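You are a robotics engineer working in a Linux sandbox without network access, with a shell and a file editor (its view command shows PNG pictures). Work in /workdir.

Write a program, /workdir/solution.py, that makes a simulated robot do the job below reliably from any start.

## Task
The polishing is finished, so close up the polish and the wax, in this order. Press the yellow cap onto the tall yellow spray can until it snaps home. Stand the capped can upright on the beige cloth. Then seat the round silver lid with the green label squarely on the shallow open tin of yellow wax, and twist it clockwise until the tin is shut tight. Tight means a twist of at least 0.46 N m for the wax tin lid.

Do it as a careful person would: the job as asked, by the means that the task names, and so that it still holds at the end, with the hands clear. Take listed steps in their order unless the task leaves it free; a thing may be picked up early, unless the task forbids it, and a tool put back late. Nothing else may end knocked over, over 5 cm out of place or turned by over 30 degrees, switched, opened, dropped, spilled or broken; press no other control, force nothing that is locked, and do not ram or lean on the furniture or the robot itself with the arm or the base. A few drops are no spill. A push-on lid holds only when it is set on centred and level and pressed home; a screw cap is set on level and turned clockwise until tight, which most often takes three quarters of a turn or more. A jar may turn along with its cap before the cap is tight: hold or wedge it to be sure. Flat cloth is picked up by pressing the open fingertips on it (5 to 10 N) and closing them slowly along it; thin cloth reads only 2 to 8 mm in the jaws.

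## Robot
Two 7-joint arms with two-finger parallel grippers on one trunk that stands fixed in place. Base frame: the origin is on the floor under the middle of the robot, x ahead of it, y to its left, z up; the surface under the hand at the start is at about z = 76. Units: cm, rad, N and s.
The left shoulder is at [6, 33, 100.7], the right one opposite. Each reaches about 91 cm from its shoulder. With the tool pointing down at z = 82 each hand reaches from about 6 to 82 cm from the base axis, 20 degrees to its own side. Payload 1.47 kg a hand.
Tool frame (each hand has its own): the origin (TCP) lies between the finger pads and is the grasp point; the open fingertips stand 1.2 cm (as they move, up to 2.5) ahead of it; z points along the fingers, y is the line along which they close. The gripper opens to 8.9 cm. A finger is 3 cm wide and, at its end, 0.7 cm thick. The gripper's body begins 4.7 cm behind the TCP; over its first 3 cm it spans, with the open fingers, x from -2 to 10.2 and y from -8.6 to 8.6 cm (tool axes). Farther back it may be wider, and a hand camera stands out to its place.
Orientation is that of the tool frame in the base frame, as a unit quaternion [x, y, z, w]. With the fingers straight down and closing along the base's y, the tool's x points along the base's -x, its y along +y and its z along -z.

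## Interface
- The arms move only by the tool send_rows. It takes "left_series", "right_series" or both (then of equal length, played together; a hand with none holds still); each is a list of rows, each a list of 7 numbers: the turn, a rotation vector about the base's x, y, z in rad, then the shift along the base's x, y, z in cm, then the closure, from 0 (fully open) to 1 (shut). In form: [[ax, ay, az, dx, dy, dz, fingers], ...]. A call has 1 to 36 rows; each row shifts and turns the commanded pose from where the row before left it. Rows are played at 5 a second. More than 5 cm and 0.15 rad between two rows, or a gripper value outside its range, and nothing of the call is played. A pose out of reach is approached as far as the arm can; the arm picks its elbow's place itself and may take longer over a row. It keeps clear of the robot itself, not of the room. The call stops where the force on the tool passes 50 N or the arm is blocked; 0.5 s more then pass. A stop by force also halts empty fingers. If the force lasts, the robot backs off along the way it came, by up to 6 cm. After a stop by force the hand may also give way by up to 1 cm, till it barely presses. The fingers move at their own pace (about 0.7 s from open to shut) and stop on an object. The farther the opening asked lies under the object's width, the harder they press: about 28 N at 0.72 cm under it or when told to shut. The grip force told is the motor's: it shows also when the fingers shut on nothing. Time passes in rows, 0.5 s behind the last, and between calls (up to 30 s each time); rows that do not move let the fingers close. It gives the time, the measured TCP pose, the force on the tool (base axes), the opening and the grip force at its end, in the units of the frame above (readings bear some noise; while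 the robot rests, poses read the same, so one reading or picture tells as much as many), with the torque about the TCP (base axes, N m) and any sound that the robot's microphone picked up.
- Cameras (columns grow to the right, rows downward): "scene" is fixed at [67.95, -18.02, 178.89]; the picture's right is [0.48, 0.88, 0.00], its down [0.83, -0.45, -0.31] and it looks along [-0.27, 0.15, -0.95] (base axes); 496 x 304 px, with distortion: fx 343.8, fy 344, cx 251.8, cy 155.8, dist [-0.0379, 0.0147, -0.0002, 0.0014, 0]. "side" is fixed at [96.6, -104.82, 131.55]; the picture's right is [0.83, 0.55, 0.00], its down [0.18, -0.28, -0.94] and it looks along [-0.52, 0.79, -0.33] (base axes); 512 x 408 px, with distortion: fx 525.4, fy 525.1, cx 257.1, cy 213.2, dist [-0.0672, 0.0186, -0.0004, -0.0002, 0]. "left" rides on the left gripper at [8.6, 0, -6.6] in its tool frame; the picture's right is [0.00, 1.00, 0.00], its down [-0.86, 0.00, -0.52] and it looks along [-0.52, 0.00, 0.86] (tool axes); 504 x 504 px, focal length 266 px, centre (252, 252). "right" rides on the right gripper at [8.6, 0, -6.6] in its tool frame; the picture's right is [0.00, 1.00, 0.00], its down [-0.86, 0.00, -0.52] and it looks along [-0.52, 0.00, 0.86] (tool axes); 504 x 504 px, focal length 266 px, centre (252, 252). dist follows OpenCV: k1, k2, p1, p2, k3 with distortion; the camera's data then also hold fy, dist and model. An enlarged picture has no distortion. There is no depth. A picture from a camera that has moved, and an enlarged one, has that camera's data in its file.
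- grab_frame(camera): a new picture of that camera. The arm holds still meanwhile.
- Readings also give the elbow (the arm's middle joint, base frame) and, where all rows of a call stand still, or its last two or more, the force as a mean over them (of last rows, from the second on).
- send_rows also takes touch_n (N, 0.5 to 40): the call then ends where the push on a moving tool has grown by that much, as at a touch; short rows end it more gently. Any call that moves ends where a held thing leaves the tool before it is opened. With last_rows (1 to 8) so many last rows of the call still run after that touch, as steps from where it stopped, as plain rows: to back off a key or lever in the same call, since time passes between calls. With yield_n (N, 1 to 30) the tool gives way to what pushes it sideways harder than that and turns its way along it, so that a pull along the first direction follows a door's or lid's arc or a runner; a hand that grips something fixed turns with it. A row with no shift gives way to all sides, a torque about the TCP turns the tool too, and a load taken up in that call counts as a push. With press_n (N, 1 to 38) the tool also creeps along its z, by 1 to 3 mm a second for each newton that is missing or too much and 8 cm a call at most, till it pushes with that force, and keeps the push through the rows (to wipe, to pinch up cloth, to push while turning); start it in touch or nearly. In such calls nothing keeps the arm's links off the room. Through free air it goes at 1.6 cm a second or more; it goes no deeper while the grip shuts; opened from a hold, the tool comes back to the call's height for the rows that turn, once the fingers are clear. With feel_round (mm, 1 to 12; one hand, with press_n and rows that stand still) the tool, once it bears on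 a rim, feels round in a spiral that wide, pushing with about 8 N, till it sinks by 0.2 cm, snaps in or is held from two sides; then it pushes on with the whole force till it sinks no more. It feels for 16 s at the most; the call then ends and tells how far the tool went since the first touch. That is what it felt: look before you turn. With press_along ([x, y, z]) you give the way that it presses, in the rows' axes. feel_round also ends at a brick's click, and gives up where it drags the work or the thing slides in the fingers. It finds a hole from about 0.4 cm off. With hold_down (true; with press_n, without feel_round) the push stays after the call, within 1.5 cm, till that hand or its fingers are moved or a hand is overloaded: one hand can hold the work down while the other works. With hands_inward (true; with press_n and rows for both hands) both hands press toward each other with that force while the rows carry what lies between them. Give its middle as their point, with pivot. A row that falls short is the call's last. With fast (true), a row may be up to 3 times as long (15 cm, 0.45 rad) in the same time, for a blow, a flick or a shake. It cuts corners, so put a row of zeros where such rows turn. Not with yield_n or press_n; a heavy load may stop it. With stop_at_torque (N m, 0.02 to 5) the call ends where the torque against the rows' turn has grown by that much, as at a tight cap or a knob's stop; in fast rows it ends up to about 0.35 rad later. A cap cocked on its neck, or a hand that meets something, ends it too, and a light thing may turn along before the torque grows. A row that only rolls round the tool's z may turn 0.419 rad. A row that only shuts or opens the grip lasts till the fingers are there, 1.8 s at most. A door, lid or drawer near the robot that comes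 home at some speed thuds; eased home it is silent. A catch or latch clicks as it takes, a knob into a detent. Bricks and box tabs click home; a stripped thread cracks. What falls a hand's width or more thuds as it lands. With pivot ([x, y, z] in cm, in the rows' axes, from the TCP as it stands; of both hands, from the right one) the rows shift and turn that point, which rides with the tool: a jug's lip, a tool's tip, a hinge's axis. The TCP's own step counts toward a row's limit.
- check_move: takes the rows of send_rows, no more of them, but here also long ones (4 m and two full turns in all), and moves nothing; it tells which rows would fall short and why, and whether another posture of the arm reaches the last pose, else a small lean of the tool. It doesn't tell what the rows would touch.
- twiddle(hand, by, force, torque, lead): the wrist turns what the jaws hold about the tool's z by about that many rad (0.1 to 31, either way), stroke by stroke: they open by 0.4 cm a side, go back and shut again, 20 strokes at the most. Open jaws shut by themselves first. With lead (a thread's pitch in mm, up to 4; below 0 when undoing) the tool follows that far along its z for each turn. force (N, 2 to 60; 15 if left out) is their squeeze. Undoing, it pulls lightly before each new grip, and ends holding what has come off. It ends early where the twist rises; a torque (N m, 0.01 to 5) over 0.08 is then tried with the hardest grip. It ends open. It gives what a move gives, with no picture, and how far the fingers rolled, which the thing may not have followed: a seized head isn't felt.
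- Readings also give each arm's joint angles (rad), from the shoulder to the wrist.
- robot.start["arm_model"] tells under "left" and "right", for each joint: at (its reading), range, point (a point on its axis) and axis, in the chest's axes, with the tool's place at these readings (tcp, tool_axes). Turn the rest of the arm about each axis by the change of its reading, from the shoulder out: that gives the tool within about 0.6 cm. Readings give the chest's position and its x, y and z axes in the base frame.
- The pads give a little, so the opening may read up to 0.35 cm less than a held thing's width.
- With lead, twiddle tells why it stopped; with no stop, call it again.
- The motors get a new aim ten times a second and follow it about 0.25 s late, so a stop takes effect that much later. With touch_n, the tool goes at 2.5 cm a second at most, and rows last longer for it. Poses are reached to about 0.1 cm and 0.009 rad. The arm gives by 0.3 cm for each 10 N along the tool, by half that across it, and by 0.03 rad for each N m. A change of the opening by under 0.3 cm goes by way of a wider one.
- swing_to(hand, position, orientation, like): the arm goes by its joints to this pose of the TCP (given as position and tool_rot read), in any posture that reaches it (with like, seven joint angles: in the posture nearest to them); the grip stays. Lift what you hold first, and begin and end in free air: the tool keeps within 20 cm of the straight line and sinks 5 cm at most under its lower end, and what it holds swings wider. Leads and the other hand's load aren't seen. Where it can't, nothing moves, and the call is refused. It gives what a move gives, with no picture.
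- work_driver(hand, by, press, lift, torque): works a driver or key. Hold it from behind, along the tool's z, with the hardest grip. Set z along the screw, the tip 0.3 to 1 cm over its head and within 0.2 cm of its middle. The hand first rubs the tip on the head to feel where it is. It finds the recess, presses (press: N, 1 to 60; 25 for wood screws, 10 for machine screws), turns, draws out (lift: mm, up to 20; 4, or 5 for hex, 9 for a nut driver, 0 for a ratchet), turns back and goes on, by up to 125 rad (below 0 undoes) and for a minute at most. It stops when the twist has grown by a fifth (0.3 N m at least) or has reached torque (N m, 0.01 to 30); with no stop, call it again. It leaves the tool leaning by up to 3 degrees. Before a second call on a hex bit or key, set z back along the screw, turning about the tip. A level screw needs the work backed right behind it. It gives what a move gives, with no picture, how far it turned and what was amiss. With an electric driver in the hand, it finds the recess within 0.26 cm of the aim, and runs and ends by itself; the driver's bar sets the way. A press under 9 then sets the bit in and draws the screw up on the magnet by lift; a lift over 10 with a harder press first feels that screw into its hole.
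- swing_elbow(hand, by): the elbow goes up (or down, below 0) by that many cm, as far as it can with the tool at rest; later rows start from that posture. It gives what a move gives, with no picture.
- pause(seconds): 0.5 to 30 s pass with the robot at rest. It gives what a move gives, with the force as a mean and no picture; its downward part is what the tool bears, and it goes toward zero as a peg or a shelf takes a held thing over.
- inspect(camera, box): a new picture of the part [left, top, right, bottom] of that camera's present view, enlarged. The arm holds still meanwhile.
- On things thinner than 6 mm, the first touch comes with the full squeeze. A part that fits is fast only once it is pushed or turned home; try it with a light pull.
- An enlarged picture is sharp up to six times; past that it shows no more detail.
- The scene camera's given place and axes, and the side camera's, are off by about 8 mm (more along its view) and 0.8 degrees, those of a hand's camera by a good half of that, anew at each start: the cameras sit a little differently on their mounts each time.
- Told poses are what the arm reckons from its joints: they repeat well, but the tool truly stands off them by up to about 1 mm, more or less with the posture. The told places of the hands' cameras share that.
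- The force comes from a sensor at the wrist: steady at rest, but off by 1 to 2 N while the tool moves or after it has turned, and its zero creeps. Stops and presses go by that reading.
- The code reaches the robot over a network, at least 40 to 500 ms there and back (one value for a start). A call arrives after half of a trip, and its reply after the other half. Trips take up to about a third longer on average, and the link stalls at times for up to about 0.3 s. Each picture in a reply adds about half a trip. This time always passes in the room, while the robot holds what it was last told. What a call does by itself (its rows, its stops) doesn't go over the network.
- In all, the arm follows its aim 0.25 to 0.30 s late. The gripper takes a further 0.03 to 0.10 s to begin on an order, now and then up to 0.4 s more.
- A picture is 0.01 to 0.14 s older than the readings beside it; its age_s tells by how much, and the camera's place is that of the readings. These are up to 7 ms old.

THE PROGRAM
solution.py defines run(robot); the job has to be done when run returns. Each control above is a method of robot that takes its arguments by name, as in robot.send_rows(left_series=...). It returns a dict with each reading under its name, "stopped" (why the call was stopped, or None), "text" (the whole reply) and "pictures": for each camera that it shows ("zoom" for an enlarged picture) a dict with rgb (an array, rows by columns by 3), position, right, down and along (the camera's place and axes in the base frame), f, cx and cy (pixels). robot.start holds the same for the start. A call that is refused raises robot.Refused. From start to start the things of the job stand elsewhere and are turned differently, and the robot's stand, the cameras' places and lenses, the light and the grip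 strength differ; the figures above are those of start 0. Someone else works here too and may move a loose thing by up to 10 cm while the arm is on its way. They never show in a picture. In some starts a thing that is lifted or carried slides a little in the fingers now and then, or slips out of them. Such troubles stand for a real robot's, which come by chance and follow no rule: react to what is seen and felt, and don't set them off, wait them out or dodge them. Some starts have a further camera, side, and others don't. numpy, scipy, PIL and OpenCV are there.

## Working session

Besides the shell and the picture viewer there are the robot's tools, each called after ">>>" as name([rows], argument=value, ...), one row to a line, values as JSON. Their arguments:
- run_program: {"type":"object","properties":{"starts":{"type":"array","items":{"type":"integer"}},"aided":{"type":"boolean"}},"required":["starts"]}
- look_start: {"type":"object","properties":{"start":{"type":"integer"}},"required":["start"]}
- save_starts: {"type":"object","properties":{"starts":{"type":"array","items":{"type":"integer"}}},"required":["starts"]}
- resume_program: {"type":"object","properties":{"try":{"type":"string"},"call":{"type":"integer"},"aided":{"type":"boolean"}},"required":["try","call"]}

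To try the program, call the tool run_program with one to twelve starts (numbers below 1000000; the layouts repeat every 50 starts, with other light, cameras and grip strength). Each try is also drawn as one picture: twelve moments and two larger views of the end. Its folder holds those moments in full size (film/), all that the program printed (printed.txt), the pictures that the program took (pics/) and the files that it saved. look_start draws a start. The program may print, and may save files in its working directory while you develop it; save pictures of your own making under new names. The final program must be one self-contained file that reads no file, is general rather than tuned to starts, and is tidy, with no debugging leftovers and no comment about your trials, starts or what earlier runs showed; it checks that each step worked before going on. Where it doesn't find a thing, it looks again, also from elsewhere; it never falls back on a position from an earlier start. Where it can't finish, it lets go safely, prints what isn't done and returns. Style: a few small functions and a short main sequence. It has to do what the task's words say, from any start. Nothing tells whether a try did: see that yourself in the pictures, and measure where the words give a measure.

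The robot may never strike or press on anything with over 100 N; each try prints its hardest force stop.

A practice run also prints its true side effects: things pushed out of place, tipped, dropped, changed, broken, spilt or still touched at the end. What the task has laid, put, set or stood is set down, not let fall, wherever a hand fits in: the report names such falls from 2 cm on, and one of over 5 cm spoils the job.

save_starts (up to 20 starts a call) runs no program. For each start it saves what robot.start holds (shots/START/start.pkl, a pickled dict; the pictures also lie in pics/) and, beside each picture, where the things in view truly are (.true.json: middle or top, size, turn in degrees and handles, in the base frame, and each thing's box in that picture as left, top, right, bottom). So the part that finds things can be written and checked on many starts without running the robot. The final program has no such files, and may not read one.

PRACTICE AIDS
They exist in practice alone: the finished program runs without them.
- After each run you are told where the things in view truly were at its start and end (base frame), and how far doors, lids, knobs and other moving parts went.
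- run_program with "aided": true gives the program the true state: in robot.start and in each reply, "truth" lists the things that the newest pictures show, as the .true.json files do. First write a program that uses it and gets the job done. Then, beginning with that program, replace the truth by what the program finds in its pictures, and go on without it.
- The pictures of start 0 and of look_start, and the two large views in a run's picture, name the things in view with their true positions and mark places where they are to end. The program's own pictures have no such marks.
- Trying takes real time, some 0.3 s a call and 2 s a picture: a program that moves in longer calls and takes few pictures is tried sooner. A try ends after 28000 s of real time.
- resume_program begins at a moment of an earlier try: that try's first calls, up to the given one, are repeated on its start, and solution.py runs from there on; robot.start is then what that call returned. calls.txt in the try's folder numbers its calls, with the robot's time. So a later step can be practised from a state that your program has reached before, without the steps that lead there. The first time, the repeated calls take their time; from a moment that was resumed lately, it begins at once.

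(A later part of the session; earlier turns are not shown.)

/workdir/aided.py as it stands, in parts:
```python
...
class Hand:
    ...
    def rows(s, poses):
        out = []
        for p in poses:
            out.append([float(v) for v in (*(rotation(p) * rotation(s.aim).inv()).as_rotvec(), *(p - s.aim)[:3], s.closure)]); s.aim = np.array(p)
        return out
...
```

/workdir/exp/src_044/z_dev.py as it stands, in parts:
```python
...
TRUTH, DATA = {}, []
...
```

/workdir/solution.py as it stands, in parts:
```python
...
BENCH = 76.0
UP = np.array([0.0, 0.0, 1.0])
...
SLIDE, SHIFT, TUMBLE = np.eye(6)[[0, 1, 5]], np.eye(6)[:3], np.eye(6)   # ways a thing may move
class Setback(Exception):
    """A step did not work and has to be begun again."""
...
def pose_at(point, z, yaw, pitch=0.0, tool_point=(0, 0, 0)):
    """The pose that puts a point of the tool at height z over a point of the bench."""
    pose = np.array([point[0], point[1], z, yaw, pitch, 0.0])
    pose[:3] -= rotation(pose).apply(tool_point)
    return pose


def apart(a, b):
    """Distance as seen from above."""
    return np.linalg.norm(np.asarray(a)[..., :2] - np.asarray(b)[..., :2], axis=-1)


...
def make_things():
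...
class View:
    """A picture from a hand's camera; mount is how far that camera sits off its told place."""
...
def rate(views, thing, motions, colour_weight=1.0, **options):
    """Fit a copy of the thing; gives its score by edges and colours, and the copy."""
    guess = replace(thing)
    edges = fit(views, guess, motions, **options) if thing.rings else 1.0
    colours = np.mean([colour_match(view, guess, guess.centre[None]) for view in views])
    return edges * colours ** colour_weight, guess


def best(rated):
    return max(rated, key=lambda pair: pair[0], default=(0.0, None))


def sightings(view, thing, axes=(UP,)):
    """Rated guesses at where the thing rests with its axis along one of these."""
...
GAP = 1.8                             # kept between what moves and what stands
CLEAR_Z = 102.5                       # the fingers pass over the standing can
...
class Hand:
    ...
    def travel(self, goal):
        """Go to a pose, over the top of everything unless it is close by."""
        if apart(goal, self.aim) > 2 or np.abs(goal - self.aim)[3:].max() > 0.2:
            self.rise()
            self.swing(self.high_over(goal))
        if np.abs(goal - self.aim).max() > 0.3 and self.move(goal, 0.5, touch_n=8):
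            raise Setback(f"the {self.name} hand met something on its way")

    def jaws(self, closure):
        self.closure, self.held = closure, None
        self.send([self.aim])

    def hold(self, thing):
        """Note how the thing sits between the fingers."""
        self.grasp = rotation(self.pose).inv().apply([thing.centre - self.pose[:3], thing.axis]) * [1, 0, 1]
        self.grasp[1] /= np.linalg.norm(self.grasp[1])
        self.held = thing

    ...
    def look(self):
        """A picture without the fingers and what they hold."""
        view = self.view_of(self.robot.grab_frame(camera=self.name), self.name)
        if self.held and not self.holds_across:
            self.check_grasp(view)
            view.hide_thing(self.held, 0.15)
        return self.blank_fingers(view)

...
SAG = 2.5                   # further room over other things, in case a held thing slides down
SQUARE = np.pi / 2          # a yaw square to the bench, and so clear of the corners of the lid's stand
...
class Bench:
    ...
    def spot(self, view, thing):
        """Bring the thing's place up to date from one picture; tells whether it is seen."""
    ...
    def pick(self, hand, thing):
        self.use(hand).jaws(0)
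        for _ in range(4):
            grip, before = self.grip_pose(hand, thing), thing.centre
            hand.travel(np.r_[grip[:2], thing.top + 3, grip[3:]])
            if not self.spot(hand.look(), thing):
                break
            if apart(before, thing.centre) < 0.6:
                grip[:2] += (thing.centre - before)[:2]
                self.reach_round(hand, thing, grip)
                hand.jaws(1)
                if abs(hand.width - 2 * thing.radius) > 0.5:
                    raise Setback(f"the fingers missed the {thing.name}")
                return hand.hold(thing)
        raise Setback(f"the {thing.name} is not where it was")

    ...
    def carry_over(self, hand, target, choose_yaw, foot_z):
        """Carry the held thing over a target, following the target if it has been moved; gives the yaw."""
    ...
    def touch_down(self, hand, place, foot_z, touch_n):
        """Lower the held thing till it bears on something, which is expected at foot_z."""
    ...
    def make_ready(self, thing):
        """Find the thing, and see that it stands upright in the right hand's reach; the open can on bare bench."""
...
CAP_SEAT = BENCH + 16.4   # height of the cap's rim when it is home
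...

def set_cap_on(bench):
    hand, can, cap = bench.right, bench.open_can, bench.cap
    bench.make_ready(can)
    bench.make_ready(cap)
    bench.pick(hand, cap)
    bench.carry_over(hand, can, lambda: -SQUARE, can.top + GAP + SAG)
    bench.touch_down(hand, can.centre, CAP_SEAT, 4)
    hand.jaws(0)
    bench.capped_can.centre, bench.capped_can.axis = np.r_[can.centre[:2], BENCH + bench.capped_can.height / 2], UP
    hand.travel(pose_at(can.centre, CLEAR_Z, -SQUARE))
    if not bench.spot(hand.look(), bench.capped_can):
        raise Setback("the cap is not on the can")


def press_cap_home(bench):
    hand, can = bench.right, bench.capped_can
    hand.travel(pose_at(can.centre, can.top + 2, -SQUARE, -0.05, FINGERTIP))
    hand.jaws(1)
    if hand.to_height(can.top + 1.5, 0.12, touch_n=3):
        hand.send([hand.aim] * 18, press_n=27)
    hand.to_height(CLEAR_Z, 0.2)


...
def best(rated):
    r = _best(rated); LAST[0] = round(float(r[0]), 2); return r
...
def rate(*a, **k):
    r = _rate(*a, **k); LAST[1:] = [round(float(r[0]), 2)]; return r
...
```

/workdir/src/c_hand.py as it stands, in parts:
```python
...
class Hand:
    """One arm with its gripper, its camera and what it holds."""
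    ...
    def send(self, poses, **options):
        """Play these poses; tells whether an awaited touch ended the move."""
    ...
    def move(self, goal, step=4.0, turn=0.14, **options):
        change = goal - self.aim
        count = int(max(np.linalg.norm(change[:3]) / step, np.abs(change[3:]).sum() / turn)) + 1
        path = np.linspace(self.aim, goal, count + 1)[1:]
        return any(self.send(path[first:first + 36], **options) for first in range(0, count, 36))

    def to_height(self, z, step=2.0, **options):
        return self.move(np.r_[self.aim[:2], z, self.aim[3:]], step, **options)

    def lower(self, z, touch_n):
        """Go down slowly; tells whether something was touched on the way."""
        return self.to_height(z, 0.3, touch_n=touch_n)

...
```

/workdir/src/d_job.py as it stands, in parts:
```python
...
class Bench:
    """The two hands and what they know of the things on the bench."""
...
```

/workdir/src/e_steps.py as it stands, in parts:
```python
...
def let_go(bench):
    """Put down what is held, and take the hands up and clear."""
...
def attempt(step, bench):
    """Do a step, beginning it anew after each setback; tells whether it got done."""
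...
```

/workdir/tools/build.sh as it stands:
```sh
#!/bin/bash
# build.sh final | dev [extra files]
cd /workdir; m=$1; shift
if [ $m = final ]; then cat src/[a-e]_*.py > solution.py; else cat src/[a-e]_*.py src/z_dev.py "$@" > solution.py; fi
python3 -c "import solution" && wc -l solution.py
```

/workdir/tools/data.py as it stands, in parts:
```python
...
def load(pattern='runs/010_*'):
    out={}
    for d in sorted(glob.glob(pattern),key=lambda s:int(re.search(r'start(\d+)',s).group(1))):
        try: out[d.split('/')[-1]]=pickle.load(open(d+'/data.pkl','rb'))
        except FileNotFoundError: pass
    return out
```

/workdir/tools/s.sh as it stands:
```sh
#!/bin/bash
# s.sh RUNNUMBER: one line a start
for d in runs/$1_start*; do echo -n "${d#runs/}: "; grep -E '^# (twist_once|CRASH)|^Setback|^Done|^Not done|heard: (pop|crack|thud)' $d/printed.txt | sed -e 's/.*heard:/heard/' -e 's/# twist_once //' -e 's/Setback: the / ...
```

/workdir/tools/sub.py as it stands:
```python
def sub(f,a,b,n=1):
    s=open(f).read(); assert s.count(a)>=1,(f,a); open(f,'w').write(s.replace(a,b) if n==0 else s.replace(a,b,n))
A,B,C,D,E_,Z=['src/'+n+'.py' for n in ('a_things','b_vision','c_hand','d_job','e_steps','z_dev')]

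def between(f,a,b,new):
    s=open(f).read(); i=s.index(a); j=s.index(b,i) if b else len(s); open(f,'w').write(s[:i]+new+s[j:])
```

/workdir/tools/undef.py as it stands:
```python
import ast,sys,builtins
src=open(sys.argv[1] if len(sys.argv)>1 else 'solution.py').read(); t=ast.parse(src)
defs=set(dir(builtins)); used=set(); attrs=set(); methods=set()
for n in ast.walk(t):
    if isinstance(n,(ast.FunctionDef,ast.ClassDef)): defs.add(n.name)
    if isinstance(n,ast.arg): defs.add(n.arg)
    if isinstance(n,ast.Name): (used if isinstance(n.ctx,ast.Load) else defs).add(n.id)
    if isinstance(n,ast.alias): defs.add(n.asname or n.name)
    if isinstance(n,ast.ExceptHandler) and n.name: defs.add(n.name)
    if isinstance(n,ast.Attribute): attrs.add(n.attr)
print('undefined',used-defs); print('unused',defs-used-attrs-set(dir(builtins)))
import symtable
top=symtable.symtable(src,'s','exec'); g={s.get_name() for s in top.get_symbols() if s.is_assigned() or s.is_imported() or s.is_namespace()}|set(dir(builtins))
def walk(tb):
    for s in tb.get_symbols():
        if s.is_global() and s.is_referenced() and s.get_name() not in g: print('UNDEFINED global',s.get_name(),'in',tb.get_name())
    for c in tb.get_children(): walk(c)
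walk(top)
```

>>> run_program(starts=[42,43,44,46,73,84,103,105,107,108,110,118], aided=true)

```text
start 42: the program ran to its end; ended at 493 s after 265 calls; force stops 0; side effects: none; picture: runs/047_start42/film.png
truly, at the start (base frame, cm): furniture polish can middle [47.4, 35.3, 85.7], turned 34.0 degrees; polishing cloth middle [61.6, -32.0, 76.8], its own corners [[55.5, -19.0, 76.1], [63.4, -34.1, 76.1], [65.8, -44.9, 76.1], [75.4, -30.9, 76.1]], 70% lying open; wax tin middle [43.9, -7.1, 77.1], turned 88.0 degrees; wax tin lid middle [45.0, 3.0, 83.5], turned -90.0 degrees; lid middle [41.0, -25.0, 78.6], turned -90.0 degrees; maple test block middle [45.0, 3.0, 79.5], turned -90.0 degrees; cross screwdriver middle [59.5, -3.0, 77.5], turned -86.0 degrees
truly, at the end (base frame, cm): furniture polish can middle [62.6, -32.3, 85.9], turned 29.0 degrees; polishing cloth middle [61.6, -31.9, 76.6], its own corners [[55.6, -18.9, 76.1], [63.1, -34.2, 76.0], [65.9, -45.0, 76.1], [75.4, -30.9, 76.2]], 70% lying open; wax tin middle [44.0, -7.0, 77.1], turned 81.0 degrees; lid middle [62.6, -32.1, 95.1], turned -95.0 degrees; wax tin lid middle [44.0, -7.0, 78.1], turned 132.0 degrees
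truly, parts that move: second tuning key turns from 0 (shut) to 360 (open) degrees: 0 at the start, 0 to 0 on the way, 0 at the end; third tuning key turns from 0 (shut) to 360 (open) degrees: 0 at the start, 0 to 0 on the way, 0 at the end; fourth tuning key turns from 0 (shut) to 360 (open) degrees: -0 at the start, -0 to -0 on the way, -0 at the end; fifth tuning key turns from 0 (shut) to 360 (open) degrees: 0 at the start, 0 to 0 on the way, 0 at the end; first tuning key turns from 0 (shut) to 360 (open) degrees: 0 at the start, 0 to 0 on the way, 0 at the end

start 43: the program ran to its end; ended at 637 s after 303 calls; force stops 0; side effects: none; picture: runs/047_start43/film.png
truly, at the start (base frame, cm): furniture polish can middle [39.1, 40.4, 85.7], turned -85.0 degrees; polishing cloth middle [56.6, -27.0, 76.8], its own corners [[50.5, -14.0, 76.1], [58.4, -29.1, 76.1], [60.8, -39.9, 76.1], [70.4, -25.9, 76.1]], 70% lying open; wax tin middle [39.5, -3.7, 77.1], turned -25.0 degrees; wax tin lid middle [40.0, 8.0, 83.5], turned -90.0 degrees; lid middle [36.0, -20.0, 78.6], turned -90.0 degrees; maple test block middle [40.0, 8.0, 79.5], turned -90.0 degrees; cross screwdriver middle [54.5, 2.0, 77.5], turned -86.0 degrees; penlight battery middle [64.0, -6.5, 78.5], turned -90.0 degrees; bench brush middle [56.8, 26.9, 78.3], turned -90.0 degrees; spare pickup middle [60.5, 7.0, 76.8], turned -90.0 degrees
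truly, at the end (base frame, cm): furniture polish can middle [58.5, -27.7, 85.9], turned -83.0 degrees; polishing cloth middle [56.6, -27.0, 76.6], its own corners [[50.6, -13.9, 76.1], [58.1, -29.2, 76.0], [60.9, -39.9, 76.1], [70.4, -25.8, 76.3]], 70% lying open; wax tin middle [39.6, -3.6, 77.1], turned -32.0 degrees; lid middle [58.4, -27.4, 95.1], turned -95.0 degrees; guitar neck middle [58.9, -50.7, 78.7], turned -90.0 degrees; bench brush middle [56.8, 26.9, 78.3], turned -90.0 degrees; wax tin lid middle [39.6, -3.6, 78.1], turned 150.0 degrees
truly, parts that move: first tuning key turns from 0 (shut) to 360 (open) degrees: 0 at the start, 0 to 0 on the way, 0 at the end; second tuning key turns from 0 (shut) to 360 (open) degrees: 0 at the start, 0 to 0 on the way, 0 at the end; third tuning key turns from 0 (shut) to 360 (open) degrees: 0 at the start, 0 to 0 on the way, 0 at the end; fourth tuning key turns from 0 (shut) to 360 (open) degrees: -0 at the start, -0 to -0 on the way, -0 at the end; fifth tuning key turns from 0 (shut) to 360 (open) degrees: 0 at the start, 0 to 0 on the way, 0 at the end

start 44: the program ran to its end; ended at 627 s after 306 calls; force stops 0; side effects: none; picture: runs/047_start44/film.png
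truly, at the start (base frame, cm): furniture polish can middle [49.5, 21.8, 85.7], turned -151.0 degrees; polishing cloth middle [61.6, -27.0, 76.8], its own corners [[55.5, -14.0, 76.1], [63.4, -29.1, 76.1], [65.8, -39.9, 76.1], [75.4, -25.9, 76.1]], 70% lying open; wax tin middle [43.1, -9.5, 77.1], turned -125.0 degrees; lid middle [41.0, -20.0, 78.6], turned -90.0 degrees; wax tin lid middle [45.0, 8.0, 83.5], turned -90.0 degrees; maple test block middle [45.0, 8.0, 79.5], turned -90.0 degrees
truly, at the end (base frame, cm): furniture polish can middle [62.5, -27.3, 85.9], turned -153.0 degrees; polishing cloth middle [61.6, -27.0, 76.6], its own corners [[55.6, -13.9, 76.1], [63.1, -29.1, 76.0], [65.9, -39.9, 76.1], [75.4, -25.9, 76.1]], 70% lying open; wax tin middle [43.3, -9.3, 77.1], turned -131.0 degrees; lid middle [62.4, -27.1, 95.1], turned -101.0 degrees; wax tin lid middle [43.3, -9.3, 78.1], turned 167.0 degrees
truly, parts that move: sixth tuning key turns from 0 (shut) to 360 (open) degrees: -0 at the start, -0 to -0 on the way, -0 at the end; first tuning key turns from 0 (shut) to 360 (open) degrees: 0 at the start, 0 to 0 on the way, 0 at the end; second tuning key turns from 0 (shut) to 360 (open) degrees: 0 at the start, 0 to 0 on the way, 0 at the end; third tuning key turns from 0 (shut) to 360 (open) degrees: 0 at the start, 0 to 0 on the way, 0 at the end; fourth tuning key turns from 0 (shut) to 360 (open) degrees: -0 at the start, -0 to -0 on the way, -0 at the end

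start 46: the program ran to its end; ended at 616 s after 301 calls; force stops 0; side effects: none; picture: runs/047_start46/film.png
truly, at the start (base frame, cm): furniture polish can middle [52.2, 32.3, 85.7], turned 98.0 degrees; polishing cloth middle [61.6, -32.0, 76.8], its own corners [[55.5, -19.0, 76.1], [63.4, -34.1, 76.1], [65.8, -44.9, 76.1], [75.4, -30.9, 76.1]], 70% lying open; wax tin middle [38.2, -7.8, 77.1], turned 50.0 degrees; wax tin lid middle [45.0, 3.0, 83.5], turned -90.0 degrees; lid middle [41.0, -25.0, 78.6], turned -90.0 degrees; maple test block middle [45.0, 3.0, 79.5], turned -90.0 degrees; cross screwdriver middle [59.5, -3.0, 77.5], turned -86.0 degrees
truly, at the end (base frame, cm): furniture polish can middle [62.5, -32.4, 85.9], turned 100.0 degrees; polishing cloth middle [61.6, -32.0, 76.5], its own corners [[55.6, -18.9, 76.1], [63.1, -34.2, 76.0], [65.9, -44.9, 76.1], [75.4, -30.9, 76.3]], 70% lying open; wax tin middle [38.4, -7.7, 77.1], turned 43.0 degrees; lid middle [62.4, -32.2, 95.1], turned -89.0 degrees; wax tin lid middle [38.4, -7.7, 78.1], turned 163.0 degrees
truly, parts that move: first tuning key turns from 0 (shut) to 360 (open) degrees: 0 at the start, 0 to 0 on the way, 0 at the end; second tuning key turns from 0 (shut) to 360 (open) degrees: 0 at the start, 0 to 0 on the way, 0 at the end; third tuning key turns from 0 (shut) to 360 (open) degrees: 0 at the start, 0 to 0 on the way, 0 at the end; fourth tuning key turns from 0 (shut) to 360 (open) degrees: -0 at the start, -0 to -0 on the way, -0 at the end; fifth tuning key turns from 0 (shut) to 360 (open) degrees: 0 at the start, 0 to 0 on the way, 0 at the end

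start 73: the program ran to its end; ended at 531 s after 278 calls; force stops 0; side effects: none; picture: runs/047_start73/film.png
truly, at the start (base frame, cm): furniture polish can middle [46.0, 39.4, 85.7], turned 152.0 degrees; polishing cloth middle [56.6, -27.0, 76.8], its own corners [[50.5, -14.0, 76.1], [58.4, -29.1, 76.1], [60.8, -39.9, 76.1], [70.4, -25.9, 76.1]], 70% lying open; wax tin middle [29.3, -1.4, 77.1], turned -24.0 degrees; wax tin lid middle [40.0, 8.0, 83.5], turned -90.0 degrees; maple test block middle [40.0, 8.0, 79.5], turned -90.0 degrees; lid middle [36.0, -20.0, 78.6], turned -90.0 degrees; bench brush middle [56.8, 26.9, 78.3], turned -90.0 degrees
truly, at the end (base frame, cm): furniture polish can middle [57.4, -27.9, 85.9], turned 153.0 degrees; polishing cloth middle [56.6, -27.0, 76.5], its own corners [[50.6, -13.9, 76.1], [58.1, -29.2, 76.0], [60.9, -39.9, 76.1], [70.4, -25.9, 76.3]], 70% lying open; wax tin middle [29.3, -1.2, 77.1], turned -36.0 degrees; lid middle [57.3, -27.7, 95.1], turned -81.0 degrees; guitar neck middle [58.9, -50.7, 78.7], turned -90.0 degrees; bench brush middle [56.8, 26.9, 78.3], turned -90.0 degrees
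truly, parts that move: first tuning key turns from 0 (shut) to 360 (open) degrees: 0 at the start, 0 to 0 on the way, 0 at the end; second tuning key turns from 0 (shut) to 360 (open) degrees: 0 at the start, 0 to 0 on the way, 0 at the end; third tuning key turns from 0 (shut) to 360 (open) degrees: 0 at the start, 0 to 0 on the way, 0 at the end; fourth tuning key turns from 0 (shut) to 360 (open) degrees: -0 at the start, -0 to -0 on the way, -0 at the end; fifth tuning key turns from 0 (shut) to 360 (open) degrees: 0 at the start, 0 to 0 on the way, 0 at the end

start 84: the program ran to its end; ended at 543 s after 264 calls; force stops 0; side effects: none; picture: runs/047_start84/film.png
truly, at the start (base frame, cm): furniture polish can middle [55.6, 39.7, 85.7], turned -129.0 degrees; polishing cloth middle [66.6, -32.0, 76.8], its own corners [[60.5, -19.0, 76.1], [68.4, -34.1, 76.1], [70.8, -44.9, 76.1], [80.4, -30.9, 76.1]], 70% lying open; wax tin middle [44.7, -14.4, 77.1], turned -80.0 degrees; wax tin lid middle [50.0, 3.0, 83.5], turned -90.0 degrees; lid middle [46.0, -25.0, 78.6], turned -90.0 degrees; maple test block middle [50.0, 3.0, 79.5], turned -90.0 degrees
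truly, at the end (base frame, cm): furniture polish can middle [68.0, -32.3, 85.9], turned -133.0 degrees; polishing cloth middle [66.6, -32.0, 76.6], its own corners [[60.5, -18.9, 76.1], [68.1, -34.2, 76.0], [70.9, -44.9, 76.1], [80.4, -30.9, 76.3]], 70% lying open; wax tin middle [44.7, -14.1, 77.1], turned -86.0 degrees; lid middle [67.9, -32.1, 95.1], turned -94.0 degrees; wax tin lid middle [44.7, -14.1, 78.1], turned 162.0 degrees
truly, parts that move: first tuning key turns from 0 (shut) to 360 (open) degrees: 0 at the start, 0 to 0 on the way, 0 at the end; second tuning key turns from 0 (shut) to 360 (open) degrees: 0 at the start, 0 to 0 on the way, 0 at the end; third tuning key turns from 0 (shut) to 360 (open) degrees: 0 at the start, 0 to 0 on the way, 0 at the end; fourth tuning key turns from 0 (shut) to 360 (open) degrees: -0 at the start, -0 to -0 on the way, -0 at the end; fifth tuning key turns from 0 (shut) to 360 (open) degrees: 0 at the start, 0 to 0 on the way, 0 at the end; sixth tuning key turns from 0 (shut) to 360 (open) degrees: -0 at the start, -0 to -0 on the way, -0 at the end

start 103: the program ran to its end; ended at 512 s after 261 calls; force stops 0; side effects: none; picture: runs/047_start103/film.png
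truly, at the start (base frame, cm): furniture polish can middle [46.1, 43.3, 85.7], turned 76.0 degrees; polishing cloth middle [61.6, -22.0, 76.8], its own corners [[55.5, -9.0, 76.1], [63.4, -24.1, 76.1], [65.9, -34.9, 76.1], [75.4, -20.9, 76.1]], 70% lying open; wax tin middle [35.9, 1.3, 77.1], turned -46.0 degrees; wax tin lid middle [45.0, 13.0, 83.5], turned -90.0 degrees; bench brush middle [61.8, 31.9, 78.3], turned -90.0 degrees; lid middle [41.0, -15.0, 78.6], turned -90.0 degrees; maple test block middle [45.0, 13.0, 79.5], turned -90.0 degrees; pencil middle [69.5, 30.5, 76.4], turned -81.0 degrees
truly, at the end (base frame, cm): furniture polish can middle [62.9, -22.3, 85.9], turned 79.0 degrees; polishing cloth middle [61.6, -21.9, 76.6], its own corners [[55.6, -8.9, 76.1], [63.1, -24.2, 76.0], [65.9, -34.9, 76.1], [75.4, -20.8, 76.2]], 70% lying open; wax tin middle [36.2, 1.5, 77.1], turned -61.0 degrees; lid middle [62.9, -22.0, 95.1], turned -100.0 degrees; guitar neck middle [63.9, -45.7, 78.7], turned -90.0 degrees
truly, parts that move: first tuning key turns from 0 (shut) to 360 (open) degrees: 0 at the start, 0 to 0 on the way, 0 at the end; second tuning key turns from 0 (shut) to 360 (open) degrees: 0 at the start, 0 to 0 on the way, 0 at the end; third tuning key turns from 0 (shut) to 360 (open) degrees: 0 at the start, 0 to 0 on the way, 0 at the end; fourth tuning key turns from 0 (shut) to 360 (open) degrees: -0 at the start, -0 to -0 on the way, -0 at the end; fifth tuning key turns from 0 (shut) to 360 (open) degrees: 0 at the start, 0 to 0 on the way, 0 at the end

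start 105: the program ran to its end; ended at 670 s after 297 calls; force stops 0; side effects: none; picture: runs/047_start105/film.png
truly, at the start (base frame, cm): furniture polish can middle [43.7, 41.3, 85.7], turned -37.0 degrees; polishing cloth middle [61.6, -27.0, 76.8], its own corners [[55.5, -14.0, 76.1], [63.4, -29.1, 76.1], [65.8, -39.9, 76.1], [75.4, -25.9, 76.1]], 70% lying open; wax tin middle [51.2, -1.7, 77.1], turned -87.0 degrees; wax tin lid middle [45.0, 8.0, 83.5], turned -90.0 degrees; maple test block middle [45.0, 8.0, 79.5], turned -90.0 degrees; lid middle [41.0, -20.0, 78.6], turned -90.0 degrees
truly, at the end (base frame, cm): furniture polish can middle [62.7, -27.3, 85.9], turned -41.0 degrees; polishing cloth middle [61.6, -27.0, 76.6], its own corners [[55.7, -13.9, 76.1], [63.1, -29.2, 76.0], [65.9, -39.9, 76.1], [75.4, -25.8, 76.3]], 70% lying open; wax tin middle [51.3, -1.5, 77.1], turned -96.0 degrees; lid middle [62.7, -27.1, 95.1], turned -85.0 degrees
truly, parts that move: first tuning key turns from 0 (shut) to 360 (open) degrees: 0 at the start, 0 to 0 on the way, 0 at the end; second tuning key turns from 0 (shut) to 360 (open) degrees: 0 at the start, 0 to 0 on the way, 0 at the end; third tuning key turns from 0 (shut) to 360 (open) degrees: 0 at the start, 0 to 0 on the way, 0 at the end; fourth tuning key turns from 0 (shut) to 360 (open) degrees: -0 at the start, -0 to -0 on the way, -0 at the end

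start 107: the program ran to its end; ended at 632 s after 314 calls; force stops 0; side effects: none; picture: runs/047_start107/film.png
truly, at the start (base frame, cm): furniture polish can middle [47.5, 41.3, 85.7], turned 21.0 degrees; polishing cloth middle [66.6, -27.0, 76.8], its own corners [[60.6, -14.0, 76.1], [68.4, -29.1, 76.1], [70.9, -39.9, 76.1], [80.4, -25.9, 76.1]], 70% lying open; wax tin middle [43.6, -10.1, 77.1], turned 37.0 degrees; wax tin lid middle [50.0, 8.0, 83.5], turned -90.0 degrees; lid middle [46.0, -20.0, 78.6], turned -90.0 degrees; maple test block middle [50.0, 8.0, 79.5], turned -90.0 degrees
truly, at the end (base frame, cm): furniture polish can middle [67.5, -27.2, 85.9], turned 22.0 degrees; polishing cloth middle [66.7, -27.0, 76.6], its own corners [[60.6, -13.9, 76.1], [68.2, -29.1, 76.0], [70.9, -39.9, 76.1], [80.4, -25.9, 76.1]], 69% lying open; wax tin middle [43.7, -9.8, 77.1], turned 16.0 degrees; lid middle [67.5, -27.0, 95.1], turned -96.0 degrees; wax tin lid middle [43.7, -9.8, 78.1], turned 136.0 degrees
truly, parts that move: first tuning key turns from 0 (shut) to 360 (open) degrees: 0 at the start, 0 to 0 on the way, 0 at the end; third tuning key turns from 0 (shut) to 360 (open) degrees: 0 at the start, 0 to 0 on the way, 0 at the end; second tuning key turns from 0 (shut) to 360 (open) degrees: 0 at the start, 0 to 0 on the way, 0 at the end; fourth tuning key turns from 0 (shut) to 360 (open) degrees: -0 at the start, -0 to -0 on the way, -0 at the end

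start 108: the program ran to its end; ended at 535 s after 265 calls; force stops 0; side effects: none; picture: runs/047_start108/film.png
truly, at the start (base frame, cm): furniture polish can middle [47.6, 34.7, 85.7], turned 156.0 degrees; polishing cloth middle [56.6, -27.0, 76.8], its own corners [[50.5, -14.0, 76.1], [58.4, -29.1, 76.1], [60.8, -39.9, 76.1], [70.4, -25.9, 76.1]], 70% lying open; wax tin middle [36.5, -1.8, 77.1], turned -105.0 degrees; wax tin lid middle [40.0, 8.0, 83.5], turned -90.0 degrees; lid middle [36.0, -20.0, 78.6], turned -90.0 degrees; maple test block middle [40.0, 8.0, 79.5], turned -90.0 degrees; cross screwdriver middle [54.5, 2.0, 77.5], turned -86.0 degrees; penlight battery middle [64.0, -6.5, 78.5], turned -90.0 degrees; bench brush middle [56.8, 26.9, 78.3], turned -90.0 degrees; spare pickup middle [60.5, 7.0, 76.8], turned -90.0 degrees
truly, at the end (base frame, cm): furniture polish can middle [58.0, -27.8, 85.9], turned 154.0 degrees; polishing cloth middle [56.6, -27.0, 76.5], its own corners [[50.6, -13.9, 76.1], [58.2, -29.1, 76.0], [60.9, -39.9, 76.1], [70.4, -25.8, 76.3]], 70% lying open; wax tin middle [36.3, -1.6, 77.1], turned -111.0 degrees; lid middle [58.0, -27.5, 95.1], turned -92.0 degrees; guitar neck middle [58.9, -50.7, 78.7], turned -90.0 degrees; bench brush middle [56.8, 26.9, 78.3], turned -90.0 degrees
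truly, parts that move: second tuning key turns from 0 (shut) to 360 (open) degrees: 0 at the start, 0 to 0 on the way, 0 at the end; third tuning key turns from 0 (shut) to 360 (open) degrees: 0 at the start, 0 to 0 on the way, 0 at the end; first tuning key turns from 0 (shut) to 360 (open) degrees: 0 at the start, 0 to 0 on the way, 0 at the end; fourth tuning key turns from 0 (shut) to 360 (open) degrees: -0 at the start, -0 to -0 on the way, -0 at the end; fifth tuning key turns from 0 (shut) to 360 (open) degrees: 0 at the start, 0 to 0 on the way, 0 at the end

start 110: the program ran to its end; ended at 598 s after 300 calls; force stops 0; side effects: none; picture: runs/047_start110/film.png
truly, at the start (base frame, cm): furniture polish can middle [55.3, 21.8, 85.7], turned 171.0 degrees; polishing cloth middle [61.6, -32.0, 76.8], its own corners [[55.5, -19.0, 76.1], [63.4, -34.1, 76.1], [65.8, -44.9, 76.1], [75.4, -30.9, 76.1]], 70% lying open; wax tin middle [34.4, -4.3, 77.1], turned 2.0 degrees; wax tin lid middle [45.0, 3.0, 83.5], turned -90.0 degrees; lid middle [41.0, -25.0, 78.6], turned -90.0 degrees; maple test block middle [45.0, 3.0, 79.5], turned -90.0 degrees
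truly, at the end (base frame, cm): furniture polish can middle [62.5, -32.4, 85.9], turned 171.0 degrees; polishing cloth middle [61.7, -32.0, 76.5], its own corners [[55.6, -18.9, 76.1], [63.2, -34.1, 76.0], [65.9, -44.9, 76.1], [75.4, -30.9, 76.2]], 70% lying open; wax tin middle [34.5, -4.4, 77.1], turned -7.0 degrees; lid middle [62.4, -32.2, 95.1], turned -104.0 degrees; wax tin lid middle [34.5, -4.4, 78.1], turned 159.0 degrees
truly, parts that move: second tuning key turns from 0 (shut) to 360 (open) degrees: 0 at the start, 0 to 0 on the way, 0 at the end; third tuning key turns from 0 (shut) to 360 (open) degrees: 0 at the start, 0 to 0 on the way, 0 at the end; first tuning key turns from 0 (shut) to 360 (open) degrees: 0 at the start, 0 to 0 on the way, 0 at the end; fourth tuning key turns from 0 (shut) to 360 (open) degrees: -0 at the start, -0 to -0 on the way, -0 at the end

start 118: the program ran to its end; ended at 586 s after 305 calls; force stops 0; side effects: none; picture: runs/047_start118/film.png
truly, at the start (base frame, cm): furniture polish can middle [43.6, 40.2, 85.7], turned 115.0 degrees; polishing cloth middle [66.6, -32.0, 76.8], its own corners [[60.5, -19.0, 76.1], [68.4, -34.1, 76.1], [70.8, -44.9, 76.1], [80.4, -30.9, 76.1]], 70% lying open; wax tin middle [41.5, -11.7, 77.1], turned 28.0 degrees; wax tin lid middle [50.0, 3.0, 83.5], turned -90.0 degrees; maple test block middle [50.0, 3.0, 79.5], turned -90.0 degrees; bench brush middle [66.8, 21.9, 78.3], turned -90.0 degrees; lid middle [46.0, -25.0, 78.6], turned -90.0 degrees; cross screwdriver middle [64.5, -3.0, 77.5], turned -86.0 degrees
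truly, at the end (base frame, cm): furniture polish can middle [67.6, -32.9, 85.9], turned 115.0 degrees; polishing cloth middle [66.6, -32.0, 76.6], its own corners [[60.6, -18.9, 76.1], [68.1, -34.2, 76.0], [70.9, -44.9, 76.1], [80.4, -30.8, 76.3]], 70% lying open; wax tin middle [41.7, -11.6, 77.1], turned 19.0 degrees; lid middle [67.5, -32.8, 95.1], turned -71.0 degrees; wax tin lid middle [41.7, -11.6, 78.1], turned 164.0 degrees
truly, parts that move: third tuning key turns from 0 (shut) to 360 (open) degrees: 0 at the start, 0 to 0 on the way, 0 at the end; first tuning key turns from 0 (shut) to 360 (open) degrees: 0 at the start, 0 to 0 on the way, 0 at the end; second tuning key turns from 0 (shut) to 360 (open) degrees: 0 at the start, 0 to 0 on the way, 0 at the end; fourth tuning key turns from 0 (shut) to 360 (open) degrees: -0 at the start, -0 to -0 on the way, -0 at the end; fifth tuning key turns from 0 (shut) to 360 (open) degrees: 0 at the start, 0 to 0 on the way, 0 at the end
```

```bash
cd /workdir; bash tools/s.sh 047 600 | sed -e 's/-\?[0-9]\.[0-9][0-9];//g'; grep -c "touch_n=2.0" runs/047_*/printed.txt | tr '\n' ' '; grep -A2 "touch_n=2.0.*stopped" runs/047_*/printed.txt | sed -e 's/ q \[[^]]*\]//' -e 's/  */ /g' -e 's/runs.047_start//' -e 's/.printed.txt//' -e 's/touch_n=2.015//' | cut -c1-150 | grep -v '^--' | head -80
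```

```text
047_start103: !spray can slipped out of the fingers;Done.;
047_start105: !yellow cap slipped out of the fingers;Done.;
047_start107: !capped can slid in the fingers;Done.;
047_start108: Done.;
047_start110: !yellow cap slipped out of the fingers;Done.;
047_start118: !yellow cap slid in the fingers;Done.;
047_start42: Done.;
047_start43: !capped can slid in the fingers;Done.;
047_start44: !spray can slid in the fingers;!yellow cap slid in the fingers;Done.;
047_start46: !capped can slid in the fingers;Done.;
047_start73: Done.;
047_start84: Done.;
runs/047_start103/printed.txt:4 runs/047_start105/printed.txt:4 runs/047_start107/printed.txt:7 runs/047_start108/printed.txt:4 runs/047_start110/printed.txt:4 runs/047_start118/printed.txt:4 runs/047_start42/printed.txt:4 runs/047_start43/printed.txt:6 runs/047_start44/printed.txt:4 runs/047_start46/printed.txt:6 runs/047_start73/printed.txt:4 runs/047_start84/printed.txt:4 103: l 107.7 [37.82 22.53 94.8 1.57 0. 0. ] f [-0.2 -0.3 0. ] t [ 0.03 -0.04 0.01] w 5.64 0.0  stopped in row 19 (left hand): the force on the tool ch
103- l 109.5 [37.83 22.51 94.83 1.57 0. -0. ] f [-1. 0. 2.6] t [ 0.03 -0.04 0.01] w 4.51 27.6
103-Setback: the spray can slipped out of the fingers
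```

```bash
cd /workdir && cat > /tmp/e.py <<'E'
import sys; sys.path.insert(0,'tools')
from sub import *
sub(C, '''    def hold(self, thing):''', '''    def grip(self, thing):
        self.jaws(1)
        if abs(self.width - 2 * thing.radius) > 0.5:
            raise Setback(f"the fingers missed the {thing.name}")
        self.hold(thing)

    def hold(self, thing):''')
sub(D, """                hand.jaws(1)
                if abs(hand.width - 2 * thing.radius) > 0.5:
                    raise Setback(f"the fingers missed the {thing.name}")
                return hand.hold(thing)
""", """                return hand.grip(thing)
""")
sub(E_, """    hand.jaws(1)
    hand.hold(can)
""", """    hand.grip(can)
""")
between(E_, "def set_cap_on(", "def press_cap_home(", '''def set_cap_on(bench):
    hand, can, cap, capped = bench.right, bench.open_can, bench.cap, bench.capped_can
    bench.make_ready(can)
    bench.make_ready(cap)
    bench.pick(hand, cap)
    try:
        bench.carry_over(hand, can, lambda: -SQUARE, can.top + GAP + SAG)
        bench.touch_down(hand, can.centre, CAP_SEAT, 4)
    finally:   # a cap that slips may land on the can too
        capped.centre, capped.axis = np.r_[can.centre[:2], BENCH + capped.height / 2], UP
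    hand.jaws(0)
    hand.travel(pose_at(can.centre, CLEAR_Z, -SQUARE))
    if not bench.spot(hand.look(), capped):
        raise Setback("the cap is not on the can")


''')
E
python3 /tmp/e.py; bash tools/build.sh final; python3 tools/undef.py
cat > tools/falsecap.py <<'E'
import sys, glob, pickle; sys.path.insert(0, '.')
from solution import *
from multiprocessing import Pool
def one(f):
    D = pickle.load(open(f, 'rb')); can, capped, cap, tin, lid, cloth = make_things(); out = []
    for i, d in enumerate(D[:-4]):
        T = D[i + 4]['truth']
        if d['tag'] != 'tour' or D[i + 1]['tag'] != 'examine' or 'furniture polish can' not in T: continue
        c = np.array(T['furniture polish can']['centre'])
        if apart(D[i + 3]['pose'], c) > 7: continue
        on = apart(T['lid']['centre'], c) < 2 if 'lid' in T else False
        wrong = can if on else capped
        v = View(d['pic'], D[i + 4]['mount']); s = best(sightings(v, wrong))[0]; s2 = best(sightings(v, wrong, wrong.fallen))[0]
        vs = [View(e['pic'], e['mount']) for e in D[i + 1:i + 5]]
        g = replace(wrong, centre=np.r_[c[:2], BENCH + wrong.height / 2])
        out.append(f"{'open?' if on else 'capped?'} {s:.2f} {s2:.2f} {rate(vs, g, SLIDE)[0]:.2f}")
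    return f[5:17] + ' ' + '; '.join(out)
with Pool(6) as p: print(*p.map(one, sorted(glob.glob('runs/047_*/data.pkl'))), sep='\n')
E
timeout 550 python3 tools/falsecap.py
```

```text
1130 solution.py
undefined set()
unused {'_', '__init__'}
UNDEFINED global self in top
047_start103 capped? 0.00 0.10 0.01; capped? 0.06 0.22 0.00; open? 0.20 0.44 0.04; open? 0.01 0.35 0.01; open? 0.19 0.39 0.04
047_start105 capped? 0.00 0.16 0.00; capped? 0.03 0.25 0.00; capped? 0.00 0.35 0.00; open? 0.15 0.32 0.07; open? 0.09 0.35 0.01; open? 0.13 0.29 0.03
047_start107 capped? 0.00 0.08 0.00; capped? 0.02 0.13 0.00; open? 0.17 0.35 0.07; open? 0.13 0.38 0.00; open? 0.09 0.22 0.01; open? 0.15 0.28 0.02
047_start108 capped? 0.00 0.10 0.00; capped? 0.00 0.18 0.00; open? 0.18 0.28 0.05; open? 0.01 0.33 0.00; open? 0.12 0.28 0.02
047_start110 capped? 0.00 0.10 0.00; capped? 0.01 0.22 0.01; capped? 0.03 0.27 0.01; open? 0.21 0.37 0.05; open? 0.02 0.30 0.01; open? 0.19 0.34 0.03
047_start118 capped? 0.00 0.12 0.00; capped? 0.04 0.20 0.00; capped? 0.03 0.22 0.00; open? 0.15 0.35 0.04; open? 0.03 0.25 0.01; open? 0.12 0.35 0.02
047_start42/ capped? 0.00 0.11 0.01; capped? 0.06 0.15 0.00; open? 0.19 0.29 0.06; open? 0.10 0.30 0.01; open? 0.15 0.27 0.02
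047_start43/ capped? 0.00 0.14 0.01; capped? 0.00 0.13 0.00; open? 0.07 0.29 0.05; open? 0.05 0.32 0.00; open? 0.04 0.28 0.00; open? 0.07 0.30 0.02
047_start44/ capped? 0.00 0.15 0.00; capped? 0.02 0.18 0.00; capped? 0.00 0.35 0.00; open? 0.10 0.32 0.05; open? 0.09 0.31 0.01; open? 0.12 0.30 0.03
047_start46/ capped? 0.00 0.12 0.00; capped? 0.08 0.20 0.00; open? 0.21 0.36 0.05; open? 0.09 0.36 0.01; open? 0.06 0.35 0.01; open? 0.20 0.37 0.03
047_start73/ capped? 0.00 0.07 0.00; capped? 0.02 0.15 0.00; open? 0.13 0.28 0.05; open? 0.04 0.36 0.01; open? 0.16 0.24 0.02
047_start84/ capped? 0.00 0.21 0.00; capped? 0.06 0.20 0.00; open? 0.18 0.36 0.05; open? 0.05 0.26 0.00; open? 0.20 0.27 0.02
```

```bash
cd /workdir && cat > exp/trouble2.py <<'E'
CASES = {40.3: ['edge', 'down'], 49.7: ['capdrop'], 39.5: ['cocked'], 43.6: ['deaf', 'opendown'], 36.3: ['caphigh', 'edge2'], 45.3: ['pop']}
def experiment(robot):
    can = [o for o in robot.start['truth'] if o['name'] == 'furniture polish can'][0]
    todo = list(CASES[min(CASES, key=lambda x: abs(x - can['centre'][0]))]); print('# CASES', todo)
    def take(name):
        if name in todo: todo.remove(name); print('Setback: FORCED', name); return True
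    _series = Hand.series
    def series(h, poses):
        s = _series(h, poses); rows = s[h.name + '_series']; names = [f.name for f in traceback.extract_stack()]
        held, k, c = h.held and h.held.name, None, 0.3
        if held == 'capped can' and 'carry' in names and len(poses) > 4:
            d = apart(np.array(poses), TRUTH['polishing cloth']['centre'])
            for name, r in (('edge', 9), ('edge2', 6), ('pop', 8)):
                if d.min() < r and take(name): k = int(np.argmax(d < r))
        if 'lower' in names:
            if held == 'capped can' and 'put_down' not in names and take('down'): k = 0
            if held == 'spray can' and take('opendown'): k = 0
            if held == 'yellow cap' and take('capdrop'): k = 10
            if held == 'yellow cap' and take('caphigh'): k = 0
        if k is not None:
            for row in rows[k:k + 5]: row[6] = c
        return s
    Hand.series = series
    want_pop = ['pop' in todo]
    _load = Hand.check_load
    def check_load(h):
        if want_pop[0] and 'pop' not in todo:
            want_pop[0] = False
            h.send([h.aim] * 5); h.to_height(h.aim[2] - 0.5, 0.1); a = h.aim.copy()
            for ang in (0.05, -0.08, 0.12, -0.16):
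                try: h.move(a + [0, 0, 0, 0, 0, ang], turn=0.02); h.move(a, turn=0.02)
                except Setback:
                    with suppress(Setback): h.move(a, turn=0.02)
                    raise
        _load(h)
    Hand.check_load = check_load
    _touch = Bench.touch_down
    def touch_down(b, h, place, z, n):
        if h.held is b.cap and take('cocked'):
            h.move(h.aim + [0.6, 0, 0, 0, 0, 0.22]); h.lower(93, 3); return
        _touch(b, h, place, z, n)
    Bench.touch_down = touch_down
    _listen = Hand.listen
    def listen(h, reply):
        if 'snap' in reply['text'] and take('deaf'): reply = dict(reply, text='')
        return _listen(h, reply)
    Hand.listen = listen
    bench = Bench(robot)
    ok = all(attempt(step, bench) for step in (survey, cap_the_can, stand_can_on_cloth))
    let_go(bench); print('Done.' if ok else 'Not done', todo)
E
bash tools/build.sh dev exp/trouble2.py
```

```text
1246 solution.py
```

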